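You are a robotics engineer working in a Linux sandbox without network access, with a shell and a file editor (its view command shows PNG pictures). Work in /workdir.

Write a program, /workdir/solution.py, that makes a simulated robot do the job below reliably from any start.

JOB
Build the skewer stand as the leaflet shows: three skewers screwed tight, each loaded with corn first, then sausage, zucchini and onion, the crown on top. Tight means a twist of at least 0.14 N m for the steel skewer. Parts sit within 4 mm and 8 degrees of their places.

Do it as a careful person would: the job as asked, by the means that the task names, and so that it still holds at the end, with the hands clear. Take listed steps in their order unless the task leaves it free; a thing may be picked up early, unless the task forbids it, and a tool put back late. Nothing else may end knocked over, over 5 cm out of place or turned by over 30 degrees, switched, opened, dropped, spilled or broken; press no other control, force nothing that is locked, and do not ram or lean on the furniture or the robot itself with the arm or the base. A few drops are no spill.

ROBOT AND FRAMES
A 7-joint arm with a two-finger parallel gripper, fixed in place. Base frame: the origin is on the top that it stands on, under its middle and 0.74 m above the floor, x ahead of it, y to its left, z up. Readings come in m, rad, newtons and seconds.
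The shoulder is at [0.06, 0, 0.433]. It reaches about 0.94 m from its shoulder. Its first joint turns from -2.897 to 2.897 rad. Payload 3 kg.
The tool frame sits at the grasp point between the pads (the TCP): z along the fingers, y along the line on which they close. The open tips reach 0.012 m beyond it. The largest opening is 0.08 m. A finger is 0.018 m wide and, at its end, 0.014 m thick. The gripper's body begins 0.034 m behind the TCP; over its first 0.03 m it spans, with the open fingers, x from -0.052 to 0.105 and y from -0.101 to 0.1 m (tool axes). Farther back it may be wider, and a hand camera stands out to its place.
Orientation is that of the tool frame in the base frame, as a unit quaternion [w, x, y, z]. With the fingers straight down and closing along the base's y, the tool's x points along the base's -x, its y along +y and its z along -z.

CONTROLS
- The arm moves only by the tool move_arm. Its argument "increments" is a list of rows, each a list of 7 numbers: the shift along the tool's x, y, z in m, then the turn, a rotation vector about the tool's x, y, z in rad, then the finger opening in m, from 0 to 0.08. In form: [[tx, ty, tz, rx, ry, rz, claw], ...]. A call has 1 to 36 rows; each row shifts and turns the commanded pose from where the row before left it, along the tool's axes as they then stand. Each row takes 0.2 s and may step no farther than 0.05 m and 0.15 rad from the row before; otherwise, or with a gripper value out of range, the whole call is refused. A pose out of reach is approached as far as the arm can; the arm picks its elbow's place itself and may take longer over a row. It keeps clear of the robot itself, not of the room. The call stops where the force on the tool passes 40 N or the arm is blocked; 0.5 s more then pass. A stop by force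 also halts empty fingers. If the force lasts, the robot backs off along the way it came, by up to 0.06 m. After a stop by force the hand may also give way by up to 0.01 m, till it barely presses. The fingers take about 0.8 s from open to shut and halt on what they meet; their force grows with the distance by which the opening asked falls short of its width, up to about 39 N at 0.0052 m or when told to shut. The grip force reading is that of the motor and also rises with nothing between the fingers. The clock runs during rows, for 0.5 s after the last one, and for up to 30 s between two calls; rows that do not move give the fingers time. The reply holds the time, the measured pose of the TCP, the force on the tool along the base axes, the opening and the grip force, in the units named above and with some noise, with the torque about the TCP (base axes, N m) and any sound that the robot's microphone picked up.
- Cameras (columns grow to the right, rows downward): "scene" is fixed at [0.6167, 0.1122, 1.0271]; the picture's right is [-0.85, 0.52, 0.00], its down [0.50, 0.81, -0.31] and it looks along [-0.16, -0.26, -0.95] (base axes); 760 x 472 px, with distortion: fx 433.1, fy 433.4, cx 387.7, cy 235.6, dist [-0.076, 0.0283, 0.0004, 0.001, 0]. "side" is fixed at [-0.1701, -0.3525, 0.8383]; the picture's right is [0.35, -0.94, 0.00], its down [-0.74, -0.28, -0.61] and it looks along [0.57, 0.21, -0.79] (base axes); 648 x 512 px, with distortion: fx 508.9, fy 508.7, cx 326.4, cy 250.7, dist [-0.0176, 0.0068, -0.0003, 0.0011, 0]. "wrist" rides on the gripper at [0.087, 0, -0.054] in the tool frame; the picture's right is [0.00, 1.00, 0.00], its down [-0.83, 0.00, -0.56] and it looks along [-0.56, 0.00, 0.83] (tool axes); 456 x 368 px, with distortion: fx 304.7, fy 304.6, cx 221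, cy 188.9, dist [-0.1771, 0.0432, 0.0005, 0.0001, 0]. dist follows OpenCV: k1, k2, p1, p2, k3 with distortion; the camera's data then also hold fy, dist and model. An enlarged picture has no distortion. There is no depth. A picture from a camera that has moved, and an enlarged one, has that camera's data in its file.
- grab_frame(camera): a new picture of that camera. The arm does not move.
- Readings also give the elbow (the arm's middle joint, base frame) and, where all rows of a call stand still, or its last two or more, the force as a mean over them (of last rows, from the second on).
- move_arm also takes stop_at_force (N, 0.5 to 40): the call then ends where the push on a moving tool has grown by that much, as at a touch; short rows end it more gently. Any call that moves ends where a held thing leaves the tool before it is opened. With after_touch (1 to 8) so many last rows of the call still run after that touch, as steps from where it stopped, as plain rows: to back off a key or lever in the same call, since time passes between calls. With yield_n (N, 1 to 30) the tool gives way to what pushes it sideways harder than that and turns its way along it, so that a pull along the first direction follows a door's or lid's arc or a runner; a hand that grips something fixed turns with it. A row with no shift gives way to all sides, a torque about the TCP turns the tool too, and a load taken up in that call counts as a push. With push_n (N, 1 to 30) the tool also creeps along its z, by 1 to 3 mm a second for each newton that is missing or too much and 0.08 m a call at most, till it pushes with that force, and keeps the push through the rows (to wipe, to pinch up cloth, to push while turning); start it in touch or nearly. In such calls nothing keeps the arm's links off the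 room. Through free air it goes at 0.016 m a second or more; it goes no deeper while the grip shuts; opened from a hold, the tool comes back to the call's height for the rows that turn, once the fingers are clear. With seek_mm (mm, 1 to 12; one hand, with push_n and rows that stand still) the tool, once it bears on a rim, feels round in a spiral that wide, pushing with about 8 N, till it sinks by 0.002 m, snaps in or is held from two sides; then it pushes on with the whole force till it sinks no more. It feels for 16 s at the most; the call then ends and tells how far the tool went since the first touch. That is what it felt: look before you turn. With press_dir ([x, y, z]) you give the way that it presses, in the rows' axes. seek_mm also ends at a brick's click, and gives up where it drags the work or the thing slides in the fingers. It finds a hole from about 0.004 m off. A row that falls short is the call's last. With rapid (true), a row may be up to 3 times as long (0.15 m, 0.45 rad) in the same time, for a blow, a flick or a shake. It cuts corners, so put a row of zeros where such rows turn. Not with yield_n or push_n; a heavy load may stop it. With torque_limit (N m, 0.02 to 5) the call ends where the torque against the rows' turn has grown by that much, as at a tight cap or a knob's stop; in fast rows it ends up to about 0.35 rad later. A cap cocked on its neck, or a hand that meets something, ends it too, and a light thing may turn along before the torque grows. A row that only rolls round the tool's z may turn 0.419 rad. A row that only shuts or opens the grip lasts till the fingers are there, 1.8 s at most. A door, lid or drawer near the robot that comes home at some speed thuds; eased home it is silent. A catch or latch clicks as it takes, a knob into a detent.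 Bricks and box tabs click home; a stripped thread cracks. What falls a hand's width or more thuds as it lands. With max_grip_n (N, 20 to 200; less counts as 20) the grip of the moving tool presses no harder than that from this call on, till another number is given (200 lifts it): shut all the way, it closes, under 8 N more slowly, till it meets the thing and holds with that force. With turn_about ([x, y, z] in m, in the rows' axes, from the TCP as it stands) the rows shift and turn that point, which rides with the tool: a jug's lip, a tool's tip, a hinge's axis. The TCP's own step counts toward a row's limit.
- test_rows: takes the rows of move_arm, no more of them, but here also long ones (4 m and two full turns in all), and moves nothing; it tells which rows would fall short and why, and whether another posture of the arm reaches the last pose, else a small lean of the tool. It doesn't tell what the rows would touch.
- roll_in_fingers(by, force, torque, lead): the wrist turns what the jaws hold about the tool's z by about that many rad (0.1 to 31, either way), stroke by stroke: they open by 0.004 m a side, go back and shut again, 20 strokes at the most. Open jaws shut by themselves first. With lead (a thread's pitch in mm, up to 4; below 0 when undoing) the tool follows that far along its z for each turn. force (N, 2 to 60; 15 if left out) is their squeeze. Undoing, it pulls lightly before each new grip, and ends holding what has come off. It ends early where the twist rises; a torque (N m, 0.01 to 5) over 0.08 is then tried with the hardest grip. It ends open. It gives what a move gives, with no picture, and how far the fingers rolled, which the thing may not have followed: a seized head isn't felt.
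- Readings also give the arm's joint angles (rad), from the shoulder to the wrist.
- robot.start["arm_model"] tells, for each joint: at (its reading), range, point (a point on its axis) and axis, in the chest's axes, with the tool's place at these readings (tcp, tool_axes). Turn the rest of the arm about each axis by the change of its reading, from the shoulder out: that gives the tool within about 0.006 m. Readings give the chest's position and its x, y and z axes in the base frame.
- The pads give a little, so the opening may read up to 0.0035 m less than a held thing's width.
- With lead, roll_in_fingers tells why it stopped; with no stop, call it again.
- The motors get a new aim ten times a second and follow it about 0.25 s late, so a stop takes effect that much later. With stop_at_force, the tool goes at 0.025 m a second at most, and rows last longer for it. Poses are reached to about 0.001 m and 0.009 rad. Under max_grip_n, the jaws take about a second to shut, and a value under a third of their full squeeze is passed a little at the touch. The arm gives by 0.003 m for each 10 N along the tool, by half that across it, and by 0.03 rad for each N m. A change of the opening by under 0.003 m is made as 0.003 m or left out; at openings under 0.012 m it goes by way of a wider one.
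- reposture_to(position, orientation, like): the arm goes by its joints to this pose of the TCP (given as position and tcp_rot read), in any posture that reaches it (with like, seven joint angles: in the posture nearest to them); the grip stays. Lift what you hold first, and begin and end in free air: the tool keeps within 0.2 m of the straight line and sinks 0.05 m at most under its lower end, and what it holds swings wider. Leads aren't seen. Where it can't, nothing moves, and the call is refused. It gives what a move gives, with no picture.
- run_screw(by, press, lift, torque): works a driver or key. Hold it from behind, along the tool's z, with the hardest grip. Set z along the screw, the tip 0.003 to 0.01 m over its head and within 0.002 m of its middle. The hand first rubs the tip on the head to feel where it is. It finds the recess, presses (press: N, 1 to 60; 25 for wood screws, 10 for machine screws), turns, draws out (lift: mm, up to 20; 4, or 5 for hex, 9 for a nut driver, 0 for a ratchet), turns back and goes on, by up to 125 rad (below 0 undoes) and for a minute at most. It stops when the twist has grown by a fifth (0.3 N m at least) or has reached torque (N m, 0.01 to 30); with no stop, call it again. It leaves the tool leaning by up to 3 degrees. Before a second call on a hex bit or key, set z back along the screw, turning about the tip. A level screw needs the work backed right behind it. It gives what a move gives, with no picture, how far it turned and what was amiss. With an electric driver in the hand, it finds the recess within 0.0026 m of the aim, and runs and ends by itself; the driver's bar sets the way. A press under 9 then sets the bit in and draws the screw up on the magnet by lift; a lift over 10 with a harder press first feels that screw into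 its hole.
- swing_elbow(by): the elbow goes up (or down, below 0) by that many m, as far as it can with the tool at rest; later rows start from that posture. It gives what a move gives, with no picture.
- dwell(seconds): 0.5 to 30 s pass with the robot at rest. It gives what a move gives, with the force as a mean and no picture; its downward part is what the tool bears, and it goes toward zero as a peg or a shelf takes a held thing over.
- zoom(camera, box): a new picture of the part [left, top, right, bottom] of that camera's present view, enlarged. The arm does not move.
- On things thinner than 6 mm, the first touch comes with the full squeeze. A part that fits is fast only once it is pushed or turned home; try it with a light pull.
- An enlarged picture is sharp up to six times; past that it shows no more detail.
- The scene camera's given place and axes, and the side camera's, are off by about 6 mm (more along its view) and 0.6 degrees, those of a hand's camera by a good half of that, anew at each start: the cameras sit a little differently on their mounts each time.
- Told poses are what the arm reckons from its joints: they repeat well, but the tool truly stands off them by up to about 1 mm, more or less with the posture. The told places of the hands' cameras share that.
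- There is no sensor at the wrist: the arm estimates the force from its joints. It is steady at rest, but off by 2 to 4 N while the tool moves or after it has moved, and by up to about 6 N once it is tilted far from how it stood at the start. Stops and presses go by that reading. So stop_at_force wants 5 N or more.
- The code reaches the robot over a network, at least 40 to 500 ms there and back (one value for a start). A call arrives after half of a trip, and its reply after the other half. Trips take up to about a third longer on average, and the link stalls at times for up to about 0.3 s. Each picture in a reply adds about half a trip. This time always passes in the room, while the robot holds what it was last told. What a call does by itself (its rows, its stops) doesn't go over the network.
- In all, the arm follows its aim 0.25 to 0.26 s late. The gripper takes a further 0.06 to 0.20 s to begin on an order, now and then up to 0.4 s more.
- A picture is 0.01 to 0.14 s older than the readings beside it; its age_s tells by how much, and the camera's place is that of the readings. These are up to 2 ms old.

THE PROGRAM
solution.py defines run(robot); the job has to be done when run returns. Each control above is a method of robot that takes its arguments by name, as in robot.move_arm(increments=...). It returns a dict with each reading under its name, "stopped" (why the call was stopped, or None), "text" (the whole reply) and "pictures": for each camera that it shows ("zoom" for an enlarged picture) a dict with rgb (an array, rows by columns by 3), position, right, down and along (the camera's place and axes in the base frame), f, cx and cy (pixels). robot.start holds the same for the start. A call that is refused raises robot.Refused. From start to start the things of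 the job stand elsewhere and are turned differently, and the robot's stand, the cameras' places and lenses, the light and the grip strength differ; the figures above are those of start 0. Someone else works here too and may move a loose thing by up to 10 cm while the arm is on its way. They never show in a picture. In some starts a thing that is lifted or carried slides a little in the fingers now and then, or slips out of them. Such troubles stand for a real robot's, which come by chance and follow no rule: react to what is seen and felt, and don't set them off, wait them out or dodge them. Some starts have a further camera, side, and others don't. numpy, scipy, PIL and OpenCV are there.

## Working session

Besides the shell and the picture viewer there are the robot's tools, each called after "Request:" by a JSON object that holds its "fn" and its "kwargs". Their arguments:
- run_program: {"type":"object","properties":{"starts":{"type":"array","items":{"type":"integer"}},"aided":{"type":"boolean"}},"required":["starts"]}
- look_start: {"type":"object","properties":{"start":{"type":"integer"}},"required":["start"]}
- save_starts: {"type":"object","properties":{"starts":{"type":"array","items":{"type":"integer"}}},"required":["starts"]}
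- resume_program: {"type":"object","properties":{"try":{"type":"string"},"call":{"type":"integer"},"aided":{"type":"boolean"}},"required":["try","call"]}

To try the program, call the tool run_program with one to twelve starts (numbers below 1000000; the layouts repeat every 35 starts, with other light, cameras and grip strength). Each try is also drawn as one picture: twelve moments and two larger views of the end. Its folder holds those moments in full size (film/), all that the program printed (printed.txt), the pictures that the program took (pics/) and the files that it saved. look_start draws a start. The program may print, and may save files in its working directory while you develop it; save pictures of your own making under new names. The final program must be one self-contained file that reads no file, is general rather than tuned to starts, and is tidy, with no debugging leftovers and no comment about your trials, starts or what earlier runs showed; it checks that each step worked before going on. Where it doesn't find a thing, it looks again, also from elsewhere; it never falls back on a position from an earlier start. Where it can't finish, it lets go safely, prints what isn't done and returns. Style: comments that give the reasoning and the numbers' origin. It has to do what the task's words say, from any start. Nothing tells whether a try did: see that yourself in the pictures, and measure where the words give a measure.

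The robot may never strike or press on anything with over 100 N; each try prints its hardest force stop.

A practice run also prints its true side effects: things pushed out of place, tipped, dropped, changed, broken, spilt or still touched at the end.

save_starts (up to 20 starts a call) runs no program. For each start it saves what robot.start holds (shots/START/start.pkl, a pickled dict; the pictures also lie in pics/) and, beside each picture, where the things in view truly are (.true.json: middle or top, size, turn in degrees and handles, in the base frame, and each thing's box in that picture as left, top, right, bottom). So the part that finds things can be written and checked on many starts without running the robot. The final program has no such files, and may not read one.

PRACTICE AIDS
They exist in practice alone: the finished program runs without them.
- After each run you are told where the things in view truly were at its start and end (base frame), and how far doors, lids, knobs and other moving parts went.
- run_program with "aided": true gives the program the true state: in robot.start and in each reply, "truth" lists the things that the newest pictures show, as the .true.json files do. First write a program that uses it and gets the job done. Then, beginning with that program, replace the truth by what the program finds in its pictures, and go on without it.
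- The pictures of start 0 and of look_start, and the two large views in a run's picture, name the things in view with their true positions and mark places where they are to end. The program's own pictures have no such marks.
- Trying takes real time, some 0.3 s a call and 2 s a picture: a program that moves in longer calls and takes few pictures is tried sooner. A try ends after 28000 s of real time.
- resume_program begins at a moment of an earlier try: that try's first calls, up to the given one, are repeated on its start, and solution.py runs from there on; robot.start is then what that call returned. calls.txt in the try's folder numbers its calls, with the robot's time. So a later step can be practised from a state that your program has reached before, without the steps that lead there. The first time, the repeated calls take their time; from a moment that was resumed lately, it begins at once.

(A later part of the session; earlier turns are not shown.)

```bash
cd /workdir; cat dev/lib.py dev/trace.py dev/aid.py dev/brief.sh dev/sub.py dev/mk.py dev/t9.py dev/t11.py
```

```text
import sys, glob, pickle, json
sys.path.insert(0,'/workdir/dev')
exec(''.join(open(f).read() for f in sorted(glob.glob('/workdir/src/[a-y]_*.py'))))
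from mont import mont
from data import truth
np.set_printoptions(precision=4,suppress=True,linewidth=200)
def surveys(only=None):
    out={}
    for f in sorted(glob.glob('/workdir/runs/01[34]_start*/log.pkl')):
        s=int(f.split('start')[1].split('/')[0])
        if only and s not in only: continue
        log,st=pickle.load(open(f,'rb')); cam=Camera(st)
        out[s]=[View(c,cam,0.08) for l,c,t in log]
    return out
def bgr(v,s=1,gam=0.8):
    return cv2.resize((255*(v.rgb[:,:,::-1]/255.)**gam).astype(np.uint8),None,fx=s,fy=s,interpolation=cv2.INTER_CUBIC)
def dots(im,q,s=1,col=(0,0,255),r=0):
    for p in q: cv2.circle(im,tuple(np.round((p+0.5)*s-0.5).astype(int)),r,col,-1)
def show(L,cols,w): mont(L,'/workdir/pics/v.png',cols,w)
KIND={'corn wheel':'corn','sausage slice':'sausage','zucchini slice':'zucchini','onion slice':'onion','steel skewer':'skewer','skewer crown':'crown','skewer pan':'pan'}
def true_pose(t,room=None):
    k=KIND[t['name']]; c=np.array(t['centre']); yaw=np.radians(t['yaw'])
    if k=='pan': return pose(c*[1,1,0],(yaw-np.pi/2)*UP)@pose((-0.0117,0,0))
    if k=='crown': return pose(c-0.017*UP,(yaw+np.pi/2)*UP)@pose((-0.0105,0,0))
    P=pose(c)
    if t['tilt']>3 and room is not None and k in FOODS:
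        l=place(inverse(room.frames[1]),c); d=np.r_[l[:2]-BOARD[0,:2],BOARD[1,:2]-l[:2]]; i=d.argmin()
        out=room.corner[:3,:3]@[[-1,0,0],[0,-1,0],[1,0,0],[0,1,0]][i]
        P=pose(c,np.cross(UP,out)*np.radians(t['tilt']))
    return P@pose(-(FOODS[k].height if k in FOODS else SKEWER_LENGTH)/2*UP)
def true_layout(s):
    room=Room(*pickle.load(open('/workdir/dev/rooms.pkl','rb'))[s]); T=[t for t in truth(s) if t['name'] in KIND]
    lay=Layout(room,[true_pose(t) for t in T if t['name']=='skewer pan'][0])
    lay.loose=[Part(KIND[t['name']],true_pose(t,room)) for t in T if t['name']!='skewer pan']
    return lay
def load(run):
    d=glob.glob(f'/workdir/runs/{run}')[0]; log,st=pickle.load(open(d+'/log.pkl','rb')); cam=Camera(st)
    files=[f for f in sorted(glob.glob(d+'/pics/*_wrist.png'),key=lambda f:int(f.split('/')[-1].split('_')[0])) if '/000_' not in f]
    assert len(files)>=len(log),(len(files),len(log))
    for e,f in zip(log,files):
        e['file']=f; e['view']=View(dict(e['pic'],rgb=cv2.imread(f)[:,:,::-1]),cam,e['opening'])
    return log,st,cam
def offsets(shape,frame,v,reach=0.002):
    """rows: body xyz, along xyz, outward offset (m), clear, for the points in view"""
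    E=shape(place(inverse(frame),v.eye)); tagged=[]
    p=Probe(v,shape,frame,reach); o,c=p.peaks()
    return np.c_[E[p.use,:6],o,c]
def calibrated(run,s):
    log,st,cam=load(run); lay=true_layout(s); cam.wood=wood_colour([e['view'] for e in log[:7]])
    V=[e['view'] for e in log if e['tag'].startswith('pan')]
    f=fit(pan_shape,lay.pan,V,(0.003,0.003,0,0,0,0.03),0.012,seat_doubt=(0.003,0.003,0.007,0.006,0.006,0.006))
    f=fit(pan_shape,f.pose,V,(0.001,0.001,0,0,0,0.01),0.003,seat_doubt=(0.002,0.002,0.002,0.004,0.004,0.004))
    cam.doubt=0.002
    for e in log: e['view']=View(dict(e['pic'],rgb=cv2.imread(e['file'])[:,:,::-1]),cam,e['opening'])
    return log,cam,f.pose
def crop(v,P,size,pts=None,n=380,gam=0.7):
    q=v.pixels(P); h=size*v.focal[0]/np.linalg.norm(P-v.eye)/2; k=2*h/n
    M=np.array([[k,0,q[0]-h],[0,k,q[1]-h]]); im=cv2.warpAffine(bgr(v,1,gam),M,(n,n),flags=cv2.INTER_CUBIC|cv2.WARP_INVERSE_MAP)
    if pts is not None:
        for p in (v.pixels(pts)-q+h)/k: cv2.circle(im,tuple(np.round(p).astype(int).clip(-999,999)),1,(0,0,255),-1)
    return im
def drawn(v,shape,frame,size,z=0.012,**k): return crop(v,place(frame,(0,0,z)),size,place(frame,shape(place(inverse(frame),v.eye))[:,:3]),**k)
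def quick(s):
    """the calibrated views of run 016, from the stored calibration"""
    log,st,cam=load(f'016_start{s}'); cam.error,cam.wood,pan=pickle.load(open('/workdir/dev/cal.pkl','rb'))[s]; cam.doubt=0.002
    for e in log: e['view']=View(dict(e['pic'],rgb=cv2.imread(e['file'])[:,:,::-1]),cam,e['opening'])
    return log,cam,pan
class Replay:
    """views and states of a traced run"""
    def __init__(s,run):
        s.dir=glob.glob(f'/workdir/runs/{run}')[0]; d=pickle.load(open(s.dir+'/states.pkl','rb')); s.states,s.views=d[:2]; s.calls=d[2] if len(d)>2 else None
        s.files=[f for f in sorted(glob.glob(s.dir+'/pics/*_wrist.png'),key=lambda f:int(f.split('/')[-1].split('_')[0])) if '/000_' not in f]
    def state(s,n):
        ks=sorted(s.states); return s.states[max([k for k in ks if k<=n] or ks[:1])]
    def builder(s,n):
        st=s.state(n); b=Builder.__new__(Builder); b.camera=Camera.__new__(Camera); b.camera.__dict__.update(error=st['error'],wood=st['wood'],seat=st['seat'],doubt=0.002)
        L=b.layout=Layout(Room(*st['room']),st['pan']); L.stacks=[list(x) for x in st['stacks']]; L.loose=[Part(*p) for p in st['loose']]
        b.held=st['held'] and Part(*st['held'][:2]); b.in_sight=st['held'] and st['held'][2]; return b
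    def view(s,n,b=None):
        b=b or s.builder(n); k=min(range(len(s.views)),key=lambda k:abs(s.views[k][0]-n)); f=s.files[k]
        j=json.load(open(f[:-4]+'.json')); j['rgb']=cv2.imread(f)[:,:,::-1]
        if len(s.views[k])>2: j.update(s.views[k][2])
        j.setdefault('f',j.get('fx')); return View(j,b.camera,s.views[k][1])
def masked(v): im=bgr(v); im[v.open==0]=im[v.open==0]//2+np.uint8([60,0,0]); return im
def true_at(R,n,room):
    """true parts at call n of an aided run (the newest truth that lists them)"""
    T=next((c[10] for c in R.calls if c[0]>=n and c[10]),None)
    return [Part(KIND[t['name']],true_pose(t,room)) for t in T or [] if t['name'] in KIND and t['name']!='skewer pan']
def fk(s,q):
    """joint points and axes in the base frame"""
    m=pickle.load(open(f'/workdir/shots/{s}/start.pkl','rb'))['arm_model']; T=pose((0,0,0.433)); pts=[];axs=[]
    for k in range(7):
        p,a=np.array(m['point'][k]),unit(np.array(m['axis'][k])); pts.append(place(T,p)); axs.append(T[:3,:3]@a)
        T=T@pose(p,a*(q[k]-m['at'][k]))@pose(-p)
    return np.array(pts),np.array(axs),T@pose(m['tcp'],np.transpose(m['tool_axes']))
def tool_of(c): w,x,y,z=c[4]; return pose(c[3],Rotation.from_quat([x,y,z,w]).as_matrix())
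# dev only: prints what the job does, and the truth beside it when aided
import time as _time, traceback as _tb, pickle
np.set_printoptions(precision=4,suppress=True,linewidth=200)
_KIND={'corn wheel':'corn','sausage slice':'sausage','zucchini slice':'zucchini','onion slice':'onion','steel skewer':'skewer','skewer crown':'crown','skewer pan':'pan'}
class _Spy:
    def __init__(s,r): s.r=r; s.start=r.start; s.Refused=r.Refused; s.n=0; s.t=0; s.truth=r.start.get('truth')
    def __getattr__(s,name):
        f=getattr(s.r,name)
        def g(**k):
            s.n+=1; o=f(**k); s.t=o.get('time',s.t)
            if o.get('truth'): s.truth=o['truth']
            _CALLS.append((s.n,s.t,name,*[o.get(k) for k in ('position','tcp_rot','joint angles','wrist_force','wrist_torque','opening','stopped','truth')]))
            heard=[l for l in o['text'].split('\n') if l.startswith('heard')]
            if o.get('stopped') or heard: _say(s,'  !',(o.get('stopped') or '').split(';')[0].replace('the force on the tool changed by as much as was asked','touch')[:150],*heard,'z',o['position'][2],'F',o['wrist_force'])
            return o
        return g
_OUT=open('trace.txt','w'); _CALLS=[]
def _say(r,*a): print('%d/%.0f'%(r.n,r.t),*a,file=_OUT,flush=True)
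def print(*a,_p=print,**k):
    _p(*a,**k)
    if 'file' not in k: _p('>>',*a,file=_OUT,flush=True)
def _near(r,kind,p):
    c=[t for t in (r.truth or []) if _KIND.get(t['name'])==kind]
    if not c: return ''
    t=min(c,key=lambda t:np.linalg.norm(np.array(t['centre'])-p)); return 'true-est %s tilt %s'%(((np.array(t['centre'])-p)*1e3).round(1),t['tilt'])
def _mid(kind,P): return place(P,(0.0105,0,0.017) if kind=='crown' else (0,0,(FOODS[kind].height if kind in FOODS else 0.156)/2))
def _wrap(cls,name,after,before=None):
    f=getattr(cls,name)
    def g(self,*a,**k):
        if before: before(self,*a,**k)
        o=f(self,*a,**k)
        if after: after(self,o,*a,**k)
        return o
    setattr(cls,name,g)
_VIEWS=[]
def _looked(s,v): (_VIEWS.append((s.robot.n,v.opening,dict(position=v.told[:3,3],right=v.told[:3,0],down=v.told[:3,1],along=v.told[:3,2]))),_keep(s))
_wrap(Scout,'look',_looked)
def _state(s):
    L=s.layout
    return dict(error=s.camera.error,wood=s.camera.wood,seat=s.camera.seat,room=(L.room.corner,*L.room.frames),pan=L.pan,stacks=[list(x) for x in L.stacks],loose=[(p.kind,p.pose,p.belief) for p in L.loose],held=s.held and (s.held.kind,s.held.pose,s.in_sight))
_STATES={}
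def _keep(s):
    if s.layout: _STATES[s.robot.n]=_state(s)
def _surveyed(s,o):
    _say(s.robot,'surveyed; seat',(s.camera.error[:3,3]*1e3).round(1),'pan',s.layout.pan[:2,3],_near(s.robot,'pan',place(s.layout.pan,(0.0117,0,0.013))),{k:[round(float(p.belief),1) for p in s.layout.loose if p.kind==k] for k in NEEDED})
_wrap(Scout,'survey',_surveyed)
_wrap(Scout,'locate',lambda s,o,part,views:(len(views)>1 or not o) and _say(s.robot,'  locate',len(views),part.kind,o,part.spot.round(3),'tilt %.0f'%np.degrees(tilt(part.pose)),_near(s.robot,part.kind,_mid(part.kind,part.pose))))
_wrap(Handler,'close_in',lambda s,p,part,suits:_say(s.robot,'  plan gap %.0f lean %.2f r %.2f twist %.0f q3 %.2f'%(p.gap*1e3,np.pi-tilt(p.path[0]),apart(part.spot,SHOULDER),np.degrees(polar(p.path[0])[3]),s.arm.reading['joint angles'][2])))
def _cg(s,view):
    _keep(s); P=view.tool@s.held.pose; now=s.measure_held(view,s.in_sight,0.002); d=inverse(s.in_sight)@now.pose
    _say(s.robot,'  held o',s.arm.reading['opening'],'ref-est',((s.in_sight-s.held.pose)[:3,3]*1e3).round(1),'now-ref',((now.pose-s.in_sight)[:3,3]*1e3).round(1),'%.1f deg s%.2f'%(np.degrees(np.linalg.norm(rotation_vector(d))),now.support),_near(s.robot,s.held.kind,_mid(s.held.kind,P)))
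_wrap(Handler,'check_grip',None,_cg)
_wrap(Scout,'locate_pan',lambda s,o,v:apart(s._pan[:3,3],s.layout.pan[:3,3])>0.0006 and _say(s.robot,'  pan moved',((s.layout.pan-s._pan)[:2,3]*1e3).round(1),'%.2f deg'%np.degrees(rotation_vector(s.layout.pan@inverse(s._pan))[2])),lambda s,v:setattr(s,'_pan',s.layout.pan))
_wrap(Scout,'follow_pan',lambda s,o:_say(s.robot,'  follow_pan',((s.layout.pan-s._pan0)[:2,3]*1e3).round(1),'%.2f deg'%np.degrees(rotation_vector(s.layout.pan@inverse(s._pan0))[2]),_near(s.robot,'pan',place(s.layout.pan,(0.0117,0,0.013)))),lambda s:setattr(s,'_pan0',s.layout.pan))
def _st(a,o,point,target,n): a._aim=(point,target); a._off=(place(a.tool,point)-target)[:2]
_wrap(Arm,'steer',_st)
_wrap(Arm,'sink',lambda a,o,*x,**k:k and _say(a.robot,'  sink off',(a._off*1e3).round(1),'->',((place(a.tool,a._aim[0])-a._aim[1])[:2]*1e3).round(1),'z %.4f'%place(a.tool,a._aim[0])[2]))
_wrap(Arm,'swing_to',None,lambda a,g:a.robot.n>40 and _say(a.robot,'  reposture from',np.round(a.reading['joint angles'],2)))
for _n in ('screw_on','tighten','load','set_down'):
    _wrap(Builder,_n,None,lambda s,*a,_n=_n:(_keep(s),_say(s.robot,_n.upper(),*a)))
def _tr(s,index,*a): _say(s.robot,'  skewer',[(t['centre'][2],t['yaw'],t['tilt']) for t in (s.robot.truth or []) if t['name']=='steel skewer' and apart(t['centre'],s.layout.stud(index)[:3,3])<0.02])
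_wrap(Builder,'screw_on',lambda s,o,i:_tr(s,i)); _wrap(Builder,'tighten',lambda s,o,i:(_tr(s,i),_say(s.robot,'  twist %.2f felt %s'%(s.twisted,s.felt),np.round(s.arm.reading['joint angles'],2))))
_run=run
def run(robot):
    spy=_Spy(robot); t0=_time.time()
    try: _run(spy)
    except Exception: print(_tb.format_exc())
    finally:
        _say(spy,'END real %.0f cpu %.0f'%(_time.time()-t0,_time.process_time())); pickle.dump((_STATES,_VIEWS,_CALLS),open('states.pkl','wb'))
import pickle
np.set_printoptions(precision=4,suppress=True,linewidth=200)
ROOMS={0: ([0.311, -0.226], [[0.7721, -0.586, 1.5708], [0.7805, -0.5865, 1.572], [0.7701, -0.588, 1.5675]]), 1: ([0.214, -0.373], [[0.6801, -0.6935, 1.5704], [0.6724, -0.6929, 1.5724], [0.6723, -0.6849, 1.5698]]), 2: ([0.428, 0.039], [[1.005, 0.1047, 2.3609], [1.0052, 0.1032, 2.356], [0.9984, 0.1014, 2.3596]]), 3: ([0.28, -0.325], [[0.7305, -0.6938, 1.5685], [0.7299, -0.6938, 1.567], [0.7274, -0.6912, 1.5684]]), 4: ([0.339, -0.173], [[0.7841, -0.5368, 1.5694], [0.7778, -0.5379, 1.5685], [0.781, -0.5346, 1.5684]]), 5: ([0.329, 0.101], [[1.0037, 0.1575, 2.3477], [1.0072, 0.1615, 2.3446], [0.9965, 0.1586, 2.3488]]), 6: ([0.224, -0.356], [[0.6795, -0.6928, 1.575], [0.6707, -0.6917, 1.5774], [0.6729, -0.6894, 1.5749]]), 7: ([0.313, -0.323], [[0.7724, -0.6908, 1.5747], [0.7637, -0.6926, 1.5773], [0.7642, -0.6904, 1.575]]), 8: ([0.301, 0.331], [[0.6951, 0.7815, 3.1361], [0.694, 0.78, 3.1375], [0.6929, 0.7755, 3.1362]]), 9: ([0.322, -0.324], [[0.771, -0.6819, 1.5756], [0.7603, -0.6829, 1.5831], [0.7599, -0.6775, 1.5755]]), 10: ([0.344, -0.289], [[0.774, -0.6367, 1.5708], [0.7686, -0.6366, 1.5663], [0.773, -0.637, 1.5694]]), 11: ([0.378, -0.309], [[0.8363, -0.6485, 1.5726], [0.8231, -0.6489, 1.572], [0.8269, -0.6442, 1.5731]]), 12: ([0.33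, -0.325], [[0.7784, -0.6861, 1.564], [0.7676, -0.688, 1.5636], [0.7716, -0.6847, 1.5637]]), 13: ([0.28, -0.325], [[0.7384, -0.667, 1.5703], [0.7293, -0.671, 1.5707], [0.7323, -0.6679, 1.5711]]), 14: ([0.317, 0.389], [[0.6464, 0.8217, 3.1416], [0.6477, 0.8211, -3.1389], [0.6366, 0.822, -3.1406]]), 15: ([0.357, -0.102], [[0.9389, -0.0399, 2.3535], [0.9349, -0.0501, 2.3561], [0.9285, -0.0417, 2.3545]]), 16: ([0.356, 0.32], [[0.695, 0.7768, 3.1335], [0.6954, 0.7795, 3.1353], [0.6921, 0.772, 3.1344]]), 17: ([0.482, -0.011], [[1.029, 0.0584, 2.3527], [1.0274, 0.0555, 2.3519], [1.0256, 0.0577, 2.3539]]), 18: ([0.281, -0.317], [[0.7312, -0.6807, 1.5596], [0.7204, -0.6799, 1.5611], [0.7233, -0.6766, 1.5614]]), 19: ([0.488, 0.038], [[1.0383, 0.1385, 2.3611], [1.0413, 0.1404, 2.3578], [1.0343, 0.1376, 2.3606]]), 20: ([0.258, -0.313], [[0.7359, -0.6532, 1.5777], [0.7322, -0.6528, 1.579], [0.73, -0.6436, 1.5763]]), 21: ([0.316, -0.334], [[0.7985, -0.6809, 1.5631], [0.7856, -0.6817, 1.5623], [0.7898, -0.6798, 1.5631]]), 22: ([0.448, -0.001], [[1.0243, 0.0445, 2.3501], [1.0161, 0.0396, 2.3534], [1.0151, 0.0431, 2.3511]]), 23: ([0.269, -0.343], [[0.7329, -0.6465, 1.5708], [0.7303, -0.6467, 1.5659], [0.7317, -0.6472, 1.5676]]), 24: ([0.28, -0.225], [[0.7205, -0.5888, 1.5678], [0.7296, -0.5884, 1.5678], [0.7201, -0.5873, 1.5664]]), 25: ([0.289, 0.305], [[0.6905, 0.7818, 3.133], [0.6921, 0.7714, 3.1311], [0.6896, 0.7756, 3.1325]]), 26: ([0.38, -0.275], [[0.8442, -0.6266, 1.5772], [0.8367, -0.6264, 1.5767], [0.8374, -0.6294, 1.5786]]), 27: ([0.489, -0.039], [[1.0347, 0.0676, 2.3476], [1.0062, 0.0367, 2.3506], [1.0236, 0.066, 2.3477]]), 28: ([0.23, -0.325], [[0.6976, -0.6964, 1.5639], [0.6854, -0.697, 1.5623], [0.6925, -0.6948, 1.5655]]), 29: ([0.278, -0.317], [[0.7298, -0.6911, 1.5812], [0.7211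, -0.69, 1.5837], [0.723, -0.6863, 1.5825]]), 30: ([0.312, -0.378], [[0.7796, -0.707, 1.5725], [0.7715, -0.7065, 1.5713], [0.7728, -0.6942, 1.5696]]), 31: ([0.33, -0.325], [[0.7928, -0.6939, 1.5708], [0.7706, -0.6964, 1.5699], [0.7926, -0.6942, 1.5699]]), 32: ([0.275, -0.322], [[0.7297, -0.6728, 1.5702], [0.7239, -0.6773, 1.5712], [0.7213, -0.6719, 1.5713]]), 33: ([0.41, 0.09], [[1.0065, 0.1728, 2.3531], [1.0014, 0.1667, 2.3518], [1.0011, 0.1692, 2.3533]]), 34: ([0.332, 0.119], [[0.9701, 0.1394, 2.3623], [0.9703, 0.137, 2.3554], [0.9652, 0.1372, 2.3617]])}
KIND={'corn wheel':'corn','sausage slice':'sausage','zucchini slice':'zucchini','onion slice':'onion','steel skewer':'skewer','skewer crown':'crown','skewer pan':'pan'}
def true_pose(t,room=None):
    k=KIND[t['name']]; c=np.array(t['centre']); yaw=np.radians(t['yaw'])
    if k=='pan': return pose(c*[1,1,0],(yaw-np.pi/2)*UP)@pose((-0.0117,0,0))
    if k=='crown': return pose(c-0.017*UP,(yaw+np.pi/2)*UP)@pose((-0.0105,0,0))
    P=pose(c)
    if t['tilt']>3 and room is not None and k in FOODS:
        l=place(inverse(room.frames[1]),c); d=np.r_[l[:2]-BOARD[0,:2],BOARD[1,:2]-l[:2]]; i=d.argmin()
        out=room.corner[:3,:3]@[[-1,0,0],[0,-1,0],[1,0,0],[0,1,0]][i]
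        P=pose(c,np.cross(UP,out)*np.radians(t['tilt']))
    return P@pose(-(FOODS[k].height if k in FOODS else SKEWER_LENGTH)/2*UP)

def aid_layout(T):
    T=[t for t in T if t['name'] in KIND]; pan=[true_pose(t) for t in T if t['name']=='skewer pan'][0]
    s=min(ROOMS,key=lambda s:apart(ROOMS[s][0],pan[:3,3])); room=Room(*[pose((x,y,0),a*UP) for x,y,a in ROOMS[s][1]])
    lay=Layout(room,pan); lay.loose=[Part(KIND[t['name']],true_pose(t,room)) for t in T if t['name']!='skewer pan']
    return lay
def tell(a,tag=''):
    l=a.reading; print(tag,'p',l['position'],'F',np.round(l['wrist_force'],1),'q',np.round(l['joint angles'],2),'o',l['opening'],l['stopped'] or '')
LOG=[]
def snap(robot,a,cam,tag,**extra):
    g=robot.grab_frame(camera='wrist'); p=g['pictures']['wrist']
    LOG.append(dict(tag=tag,pic={k:v for k,v in p.items() if k!='rgb'},truth=g.get('truth'),opening=a.reading['opening'],tool=a.tool,**extra))
    return View(p,cam,a.reading['opening'])
def dump(robot):
    st=dict(robot.start); st['pictures']={'wrist':{k:v for k,v in st['pictures']['wrist'].items() if k!='rgb'}}
    pickle.dump((LOG,st),open('log.pkl','wb'))
#!/bin/bash
# the unusual lines of a run's traces
for d in /workdir/runs/$1; do echo "== $(basename $d) $(tail -1 $d/trace.txt) pecks: $(awk '/SCREW_ON|LOAD/{if(n>1)printf "%s:%d ",k,n; n=0;k=$2$3} /sink off/{n++} END{if(n>1)printf "%s:%d",k,n}' $d/trace.txt) twist: $(grep -o 'twist -\?[0-9]\.[0-9]* felt [A-Za-z0-9.]*' $d/trace.txt | cut -c7- | tr '\n' ';')"
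grep -B${2:-0} -A${3:-0} ">>\|left the tool\|blocked\|limit at" $d/trace.txt | cut -c1-175; done
def sub(p,*pairs):
    p='/workdir/'+p; s=open(p).read()
    for a,b in zip(pairs[::2],pairs[1::2]):
        if isinstance(a,tuple):
            i=s.index(a[0]); j=s.index(a[1],i) if a[1] else len(s); s=s[:i]+b+s[j:]
        else:
            assert a in s,(p,a); s=s.replace(a,b)
    open(p,'w').write(s)
# builds solution.py = src + the given dev files
import sys,glob
src=''.join(open(f).read() for f in sorted(glob.glob('/workdir/src/[a-y]_*.py')))
for f in sys.argv[1:]: src+='\n'+open(f).read()
open('/workdir/solution.py','w').write(src)
from lib import *
import time
for s in ([int(a) for a in sys.argv[1:]] or range(35)):
    lay=true_layout(s); like=hand_pose((0.4,0,0.3),0); t0=time.time(); out=[]
    for kind in NEEDED:
        for k in range(3 if kind!='crown' else 1):
            parts=sorted((p for p in lay.loose if p.kind==kind),key=lambda p:apart(p.spot,SHOULDER))
            if not parts: lay.stacks[k].append(kind); continue
            part=parts[0]
            suits=(lambda h:lay.plan_strokes(k,h)) if kind=='skewer' else (lambda h:lay.plan_load(h,k,like))
            P=lay.plan_take(part,like,suits)
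            if not P or P[0].gap<0.008 or not suits(Part(kind,inverse(P[0].path[0])@part.pose)):
                out.append('%s r%.3f c%s %s'%(kind,apart(part.spot,SHOULDER),place(inverse(lay.room.corner),part.spot)[:2].round(3),'NONE' if not P else 'g%.0f lean%.2f%s'%(P[0].gap*1e3,np.pi-tilt(P[0].path[0]),'' if suits(Part(kind,inverse(P[0].path[0])@part.pose)) else ' REGRIP')))
            lay.loose.remove(part)
            if kind!='crown': lay.stacks[k].append(kind)
    print(s,out,'%.0fs'%(time.time()-t0),flush=True)
from lib import *
import time
for s in map(int,sys.argv[1:]):
    lay=true_layout(s); lay.stacks=[['skewer'] for k in range(3)]; lay.loose=[p for p in lay.loose if p.kind!='skewer']
    for kind in FOODS:
        for p in sorted([p for p in lay.loose if p.kind==kind],key=lambda p:apart(p.spot,SHOULDER)):
            pl=lay.plan_take(p,pose(),lambda h:True)
            if not pl or pl[0].gap<0.005:
                F=FOODS[kind]; best={}
                for roll in (0,0.15,-0.15):
                  for d in (0,F.radius-0.009):
                    for side in (-1,1):
                      for pitch in np.arange(-0.6,0.76,0.15):
                            low=0.012*np.cos(pitch)+0.009*abs(np.sin(pitch))
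                            grip=pose((0,-side*d,F.height))@pose(turn=(side*roll,0,0))@pose((0,-side*0.047,low))@FINGERS_DOWN@pose(turn=(0,pitch,0))
                            paths=ways_out(p.pose@YAWS@grip); g=lay.gaps(paths,0.08,without=p); k=g.argmax()
                            key=(roll,d!=0)
                            if g[k]>best.get(key,(-9,))[0]: best[key]=(g[k],pitch,Posture(paths[k,:1]).twist[0],Posture(paths[k,:1]).span[0])
                l=place(inverse(lay.room.corner),p.spot)
                print(s,kind[:3],f'r{apart(p.spot,SHOULDER):.2f}({l[0]:.3f},{l[1]:.3f})',' | '.join(f'{k[0]}{"d" if k[1] else " "} g{v[0]*1e3:.0f} p{np.degrees(v[1]):.0f} t{np.degrees(v[2]):.0f}' for k,v in best.items()),flush=True)
            lay.loose.remove(p)
```

```bash
cd /workdir; ls runs | tail -12; ls shots | head -40 | tr '\n' ' '; ls shots/14 shots/14/pics; cat runs/022_start0/trace.txt | head -70
```

```text
020_start2
020_start3
020_start5
021_start5
022_start0
022_start10
022_start2
022_start3
022_start4
022_start5
022_start7
022_start8
0 1 10 11 12 13 14 15 16 17 18 19 2 20 21 22 23 24 25 26 27 28 29 3 30 31 32 33 34 4 5 6 7 8 9 shots/14:
pics
start.pkl

shots/14/pics:
000_scene.json
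000_scene.png
000_scene.true.json
000_side.json
000_side.png
000_side.true.json
000_wrist.json
000_wrist.png
000_wrist.true.json
56/79 surveyed; seat [-1.5 -1.6 -2.7] pan [ 0.3115 -0.2251] true-est [-0.1 -0.6  0. ] tilt 0 {'skewer': [1.0, 1.0, 1.0, 0.1], 'corn': [1.0, 1.0, 1.0], 'sausage': [1.0, 1.0, 1.0], 'zucchini': [1.0, 1.0, 1.0], 'onion': [1.0, 1.0, 1.0, 0.0, 0.1, 0.1], 'crown': [0.1, 1.0, 0.1]}
56/79 SCREW_ON 2
57/83   reposture from [-1.59 -0.52  0.86  2.62  0.48  0.94  0.63]
64/93   locate 2 skewer True [ 0.13  -0.308  0.   ] tilt 0 true-est [ 0.3 -0.4  0. ] tilt 0
64/93   plan gap 30 lean 0.30 r 0.32 twist 2 q3 -1.05
71/103   held o 0.0055 ref-est [ 0.5 -0.1  0.2] now-ref [ 0.1 -0.1  0. ] 0.0 deg s0.79 true-est [ 1.2  0.1 -0. ] tilt 0
74/109   ! stopped in row 15: touch z 0.1536 F [0.3, 0.8, -0.4]
74/109   sink off [ 0.2 -0. ] -> [-0.5  0.4] z 0.0172
86/200   skewer [(0.092, -70.0, 0)]
86/200 TIGHTEN 2
94/211   follow_pan [-0.2  0.7] -0.25 deg true-est [ 0.2 -0.   0. ] tilt 0
99/225   ! stopped in row 5: the torque grew by the amount asked z 0.0306 F [1.6, -0.2, -0.2]
109/236   skewer [(0.092, -78.0, 0)]
109/236   twist 0.08 felt 5.5 [-0.03  0.08 -0.73  2.64  0.06  1.    0.15]
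109/236 SCREW_ON 0
114/242   locate 2 skewer True [ 0.081 -0.4    0.   ] tilt 0 true-est [178.3  48.6   0. ] tilt 0
114/242   plan gap 30 lean 0.00 r 0.40 twist 35 q3 -0.78
121/255   held o 0.0055 ref-est [ 0.8 -0.4 -0. ] now-ref [-0.5  0.1  0. ] 0.0 deg s1.00 true-est [-37.8  62.9 -19.3] tilt 0
126/260   ! stopped in row 6: touch z 0.161 F [0.0, 0.2, -0.2]
126/260   sink off [-0.1  0.5] -> [-0.1  0.1] z 0.0249
128/261   held o 0.0055 ref-est [ 0.8 -0.4 -0. ] now-ref [-0.5  0.1  0. ] 0.0 deg s1.00 true-est [-37.2  62.4 -19.5] tilt 0
131/266   ! stopped in row 15: touch z 0.1535 F [0.4, -0.6, -1.6]
131/266   sink off [ 0.2 -0.2] -> [-0.3 -0.4] z 0.0174
138/314   skewer []
138/314 TIGHTEN 0
139/316   reposture from [ 0.36 -0.8  -1.12  2.58 -0.79  1.13 -2.46]
149/330   follow_pan [ 0.2 -0.2] 0.31 deg true-est [0.2 0.1 0. ] tilt 0
164/357   skewer []
164/357   twist 0.08 felt False [-0.21  0.17 -0.44  2.52 -0.35  0.95 -0.63]
164/357 SCREW_ON 1
169/363   locate 2 skewer True [ 0.258 -0.351  0.   ] tilt 0 true-est [1.2 0.1 0. ] tilt 0
169/363   plan gap 30 lean 0.00 r 0.40 twist 76 q3 -0.47
176/374   held o 0.0055 ref-est [ 0.2 -0.1  0. ] now-ref [-0.8 -0.2  0. ] 0.0 deg s0.98 true-est [-0.3  1.1 -0.1] tilt 0
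181/381   ! stopped in row 14: touch z 0.1537 F [4.7, 1.6, -6.0]
181/381   sink off [ 0.3 -0.1] -> [0.9 0.6] z 0.0172
188/430   skewer [(0.092, -21.0, 0)]
188/430 TIGHTEN 1
196/439   follow_pan [ 1.6 -1. ] -1.06 deg true-est [ 0.3 -0.1  0. ] tilt 0
201/454   ! stopped in row 5: the torque grew by the amount asked z 0.0316 F [0.1, 0.7, 0.3]
211/465   skewer [(0.092, -32.0, 0)]
211/465   twist 0.06 felt 5.9 [-0.1   0.17 -0.4   2.5  -0.17  1.01 -0.49]
211/465 LOAD corn 2
216/472   locate 2 corn True [ 0.523  0.043 -0.   ] tilt 0 true-est [0.6 0.1 0.4] tilt 0
216/472   plan gap 24 lean 0.15 r 0.47 twist -13 q3 -0.05
223/482   held o 0.0452 ref-est [ 0.3 -0.3  0.6] now-ref [ 0.2 -0.1  0.1] 0.3 deg s0.90 true-est [ 0.4 -0.1  0.1] tilt 0
225/489   sink off [ 0.1 -0.1] -> [ 0.2 -0. ] z 0.1287
226/490   !  heard: thud z 0.146 F [0.5, -0.4, 0.7]
227/491 LOAD corn 0
232/497   locate 2 corn True [ 0.481 -0.198  0.007] tilt 0 true-est [ 0.4 -0.   1.5] tilt 0
232/497   plan gap 30 lean 0.00 r 0.46 twist -27 q3 -0.16
239/508   held o 0.0455 ref-est [ 0.2 -0.3 -0.2] now-ref [ 0.2  0.  -0.3] 0.3 deg s0.94 true-est [ 0.5 -0.1  1.1] tilt 0
244/517   sink off [0.1 0.7] -> [0.5 0.7] z 0.1304
245/518   !  heard: thud z 0.1459 F [-0.2, 0.8, 1.8]
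246/519 LOAD corn 1
251/526   locate 2 corn True [ 0.706 -0.28  -0.001] tilt 0 true-est [ 0.7 -0.5  1.1] tilt 0
251/526   plan gap 17 lean 0.00 r 0.70 twist 23 q3 -0.42
258/536   held o 0.0455 ref-est [ 0.1 -0.4  0.3] now-ref [ 0.1 -0.  -0.1] 0.1 deg s0.88 true-est [-0.4 -0.3  1.3] tilt 0
263/545   sink off [ 0.3 -0.4] -> [ 0.3 -0.4] z 0.1305
264/546   !  heard: thud z 0.1458 F [-0.3, -0.5, 0.3]
265/548 LOAD sausage 2
266/550   reposture from [ 0.29 -0.56 -0.9   2.62 -0.52  0.96  0.81]
273/562   locate 2 sausage True [ 0.386 -0.068 -0.003] tilt 0 true-est [-0.9 -0.3  2.8] tilt 0
279/569   locate 2 sausage True [ 0.386 -0.068 -0.003] tilt 0 true-est [-0.8 -0.5  3.2] tilt 0
279/569   plan gap 30 lean 0.15 r 0.33 twist 27 q3 0.27
286/578   held o 0.0293 ref-est [-0.2 -0.3 -0.8] now-ref [ 0.2 -0.  -0.1] 0.2 deg s0.80 true-est [-0.6 -0.4  2.8] tilt 0
291/587   sink off [0.5 0. ] -> [ 0.5 -0.6] z 0.1258
293/589 LOAD sausage 0
298/595   locate 2 sausage True [ 0.471 -0.276  0.008] tilt 0 true-est [-0.1 -0.   1.4] tilt 0
298/595   plan gap 28 lean 0.00 r 0.50 twist 19 q3 0.29
305/605   held o 0.0296 ref-est [ 0.1 -0.3  0. ] now-ref [ 0.  -0.1 -0. ] 0.3 deg s0.87 true-est [ 0.8 -0.7  1.2] tilt 0
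```

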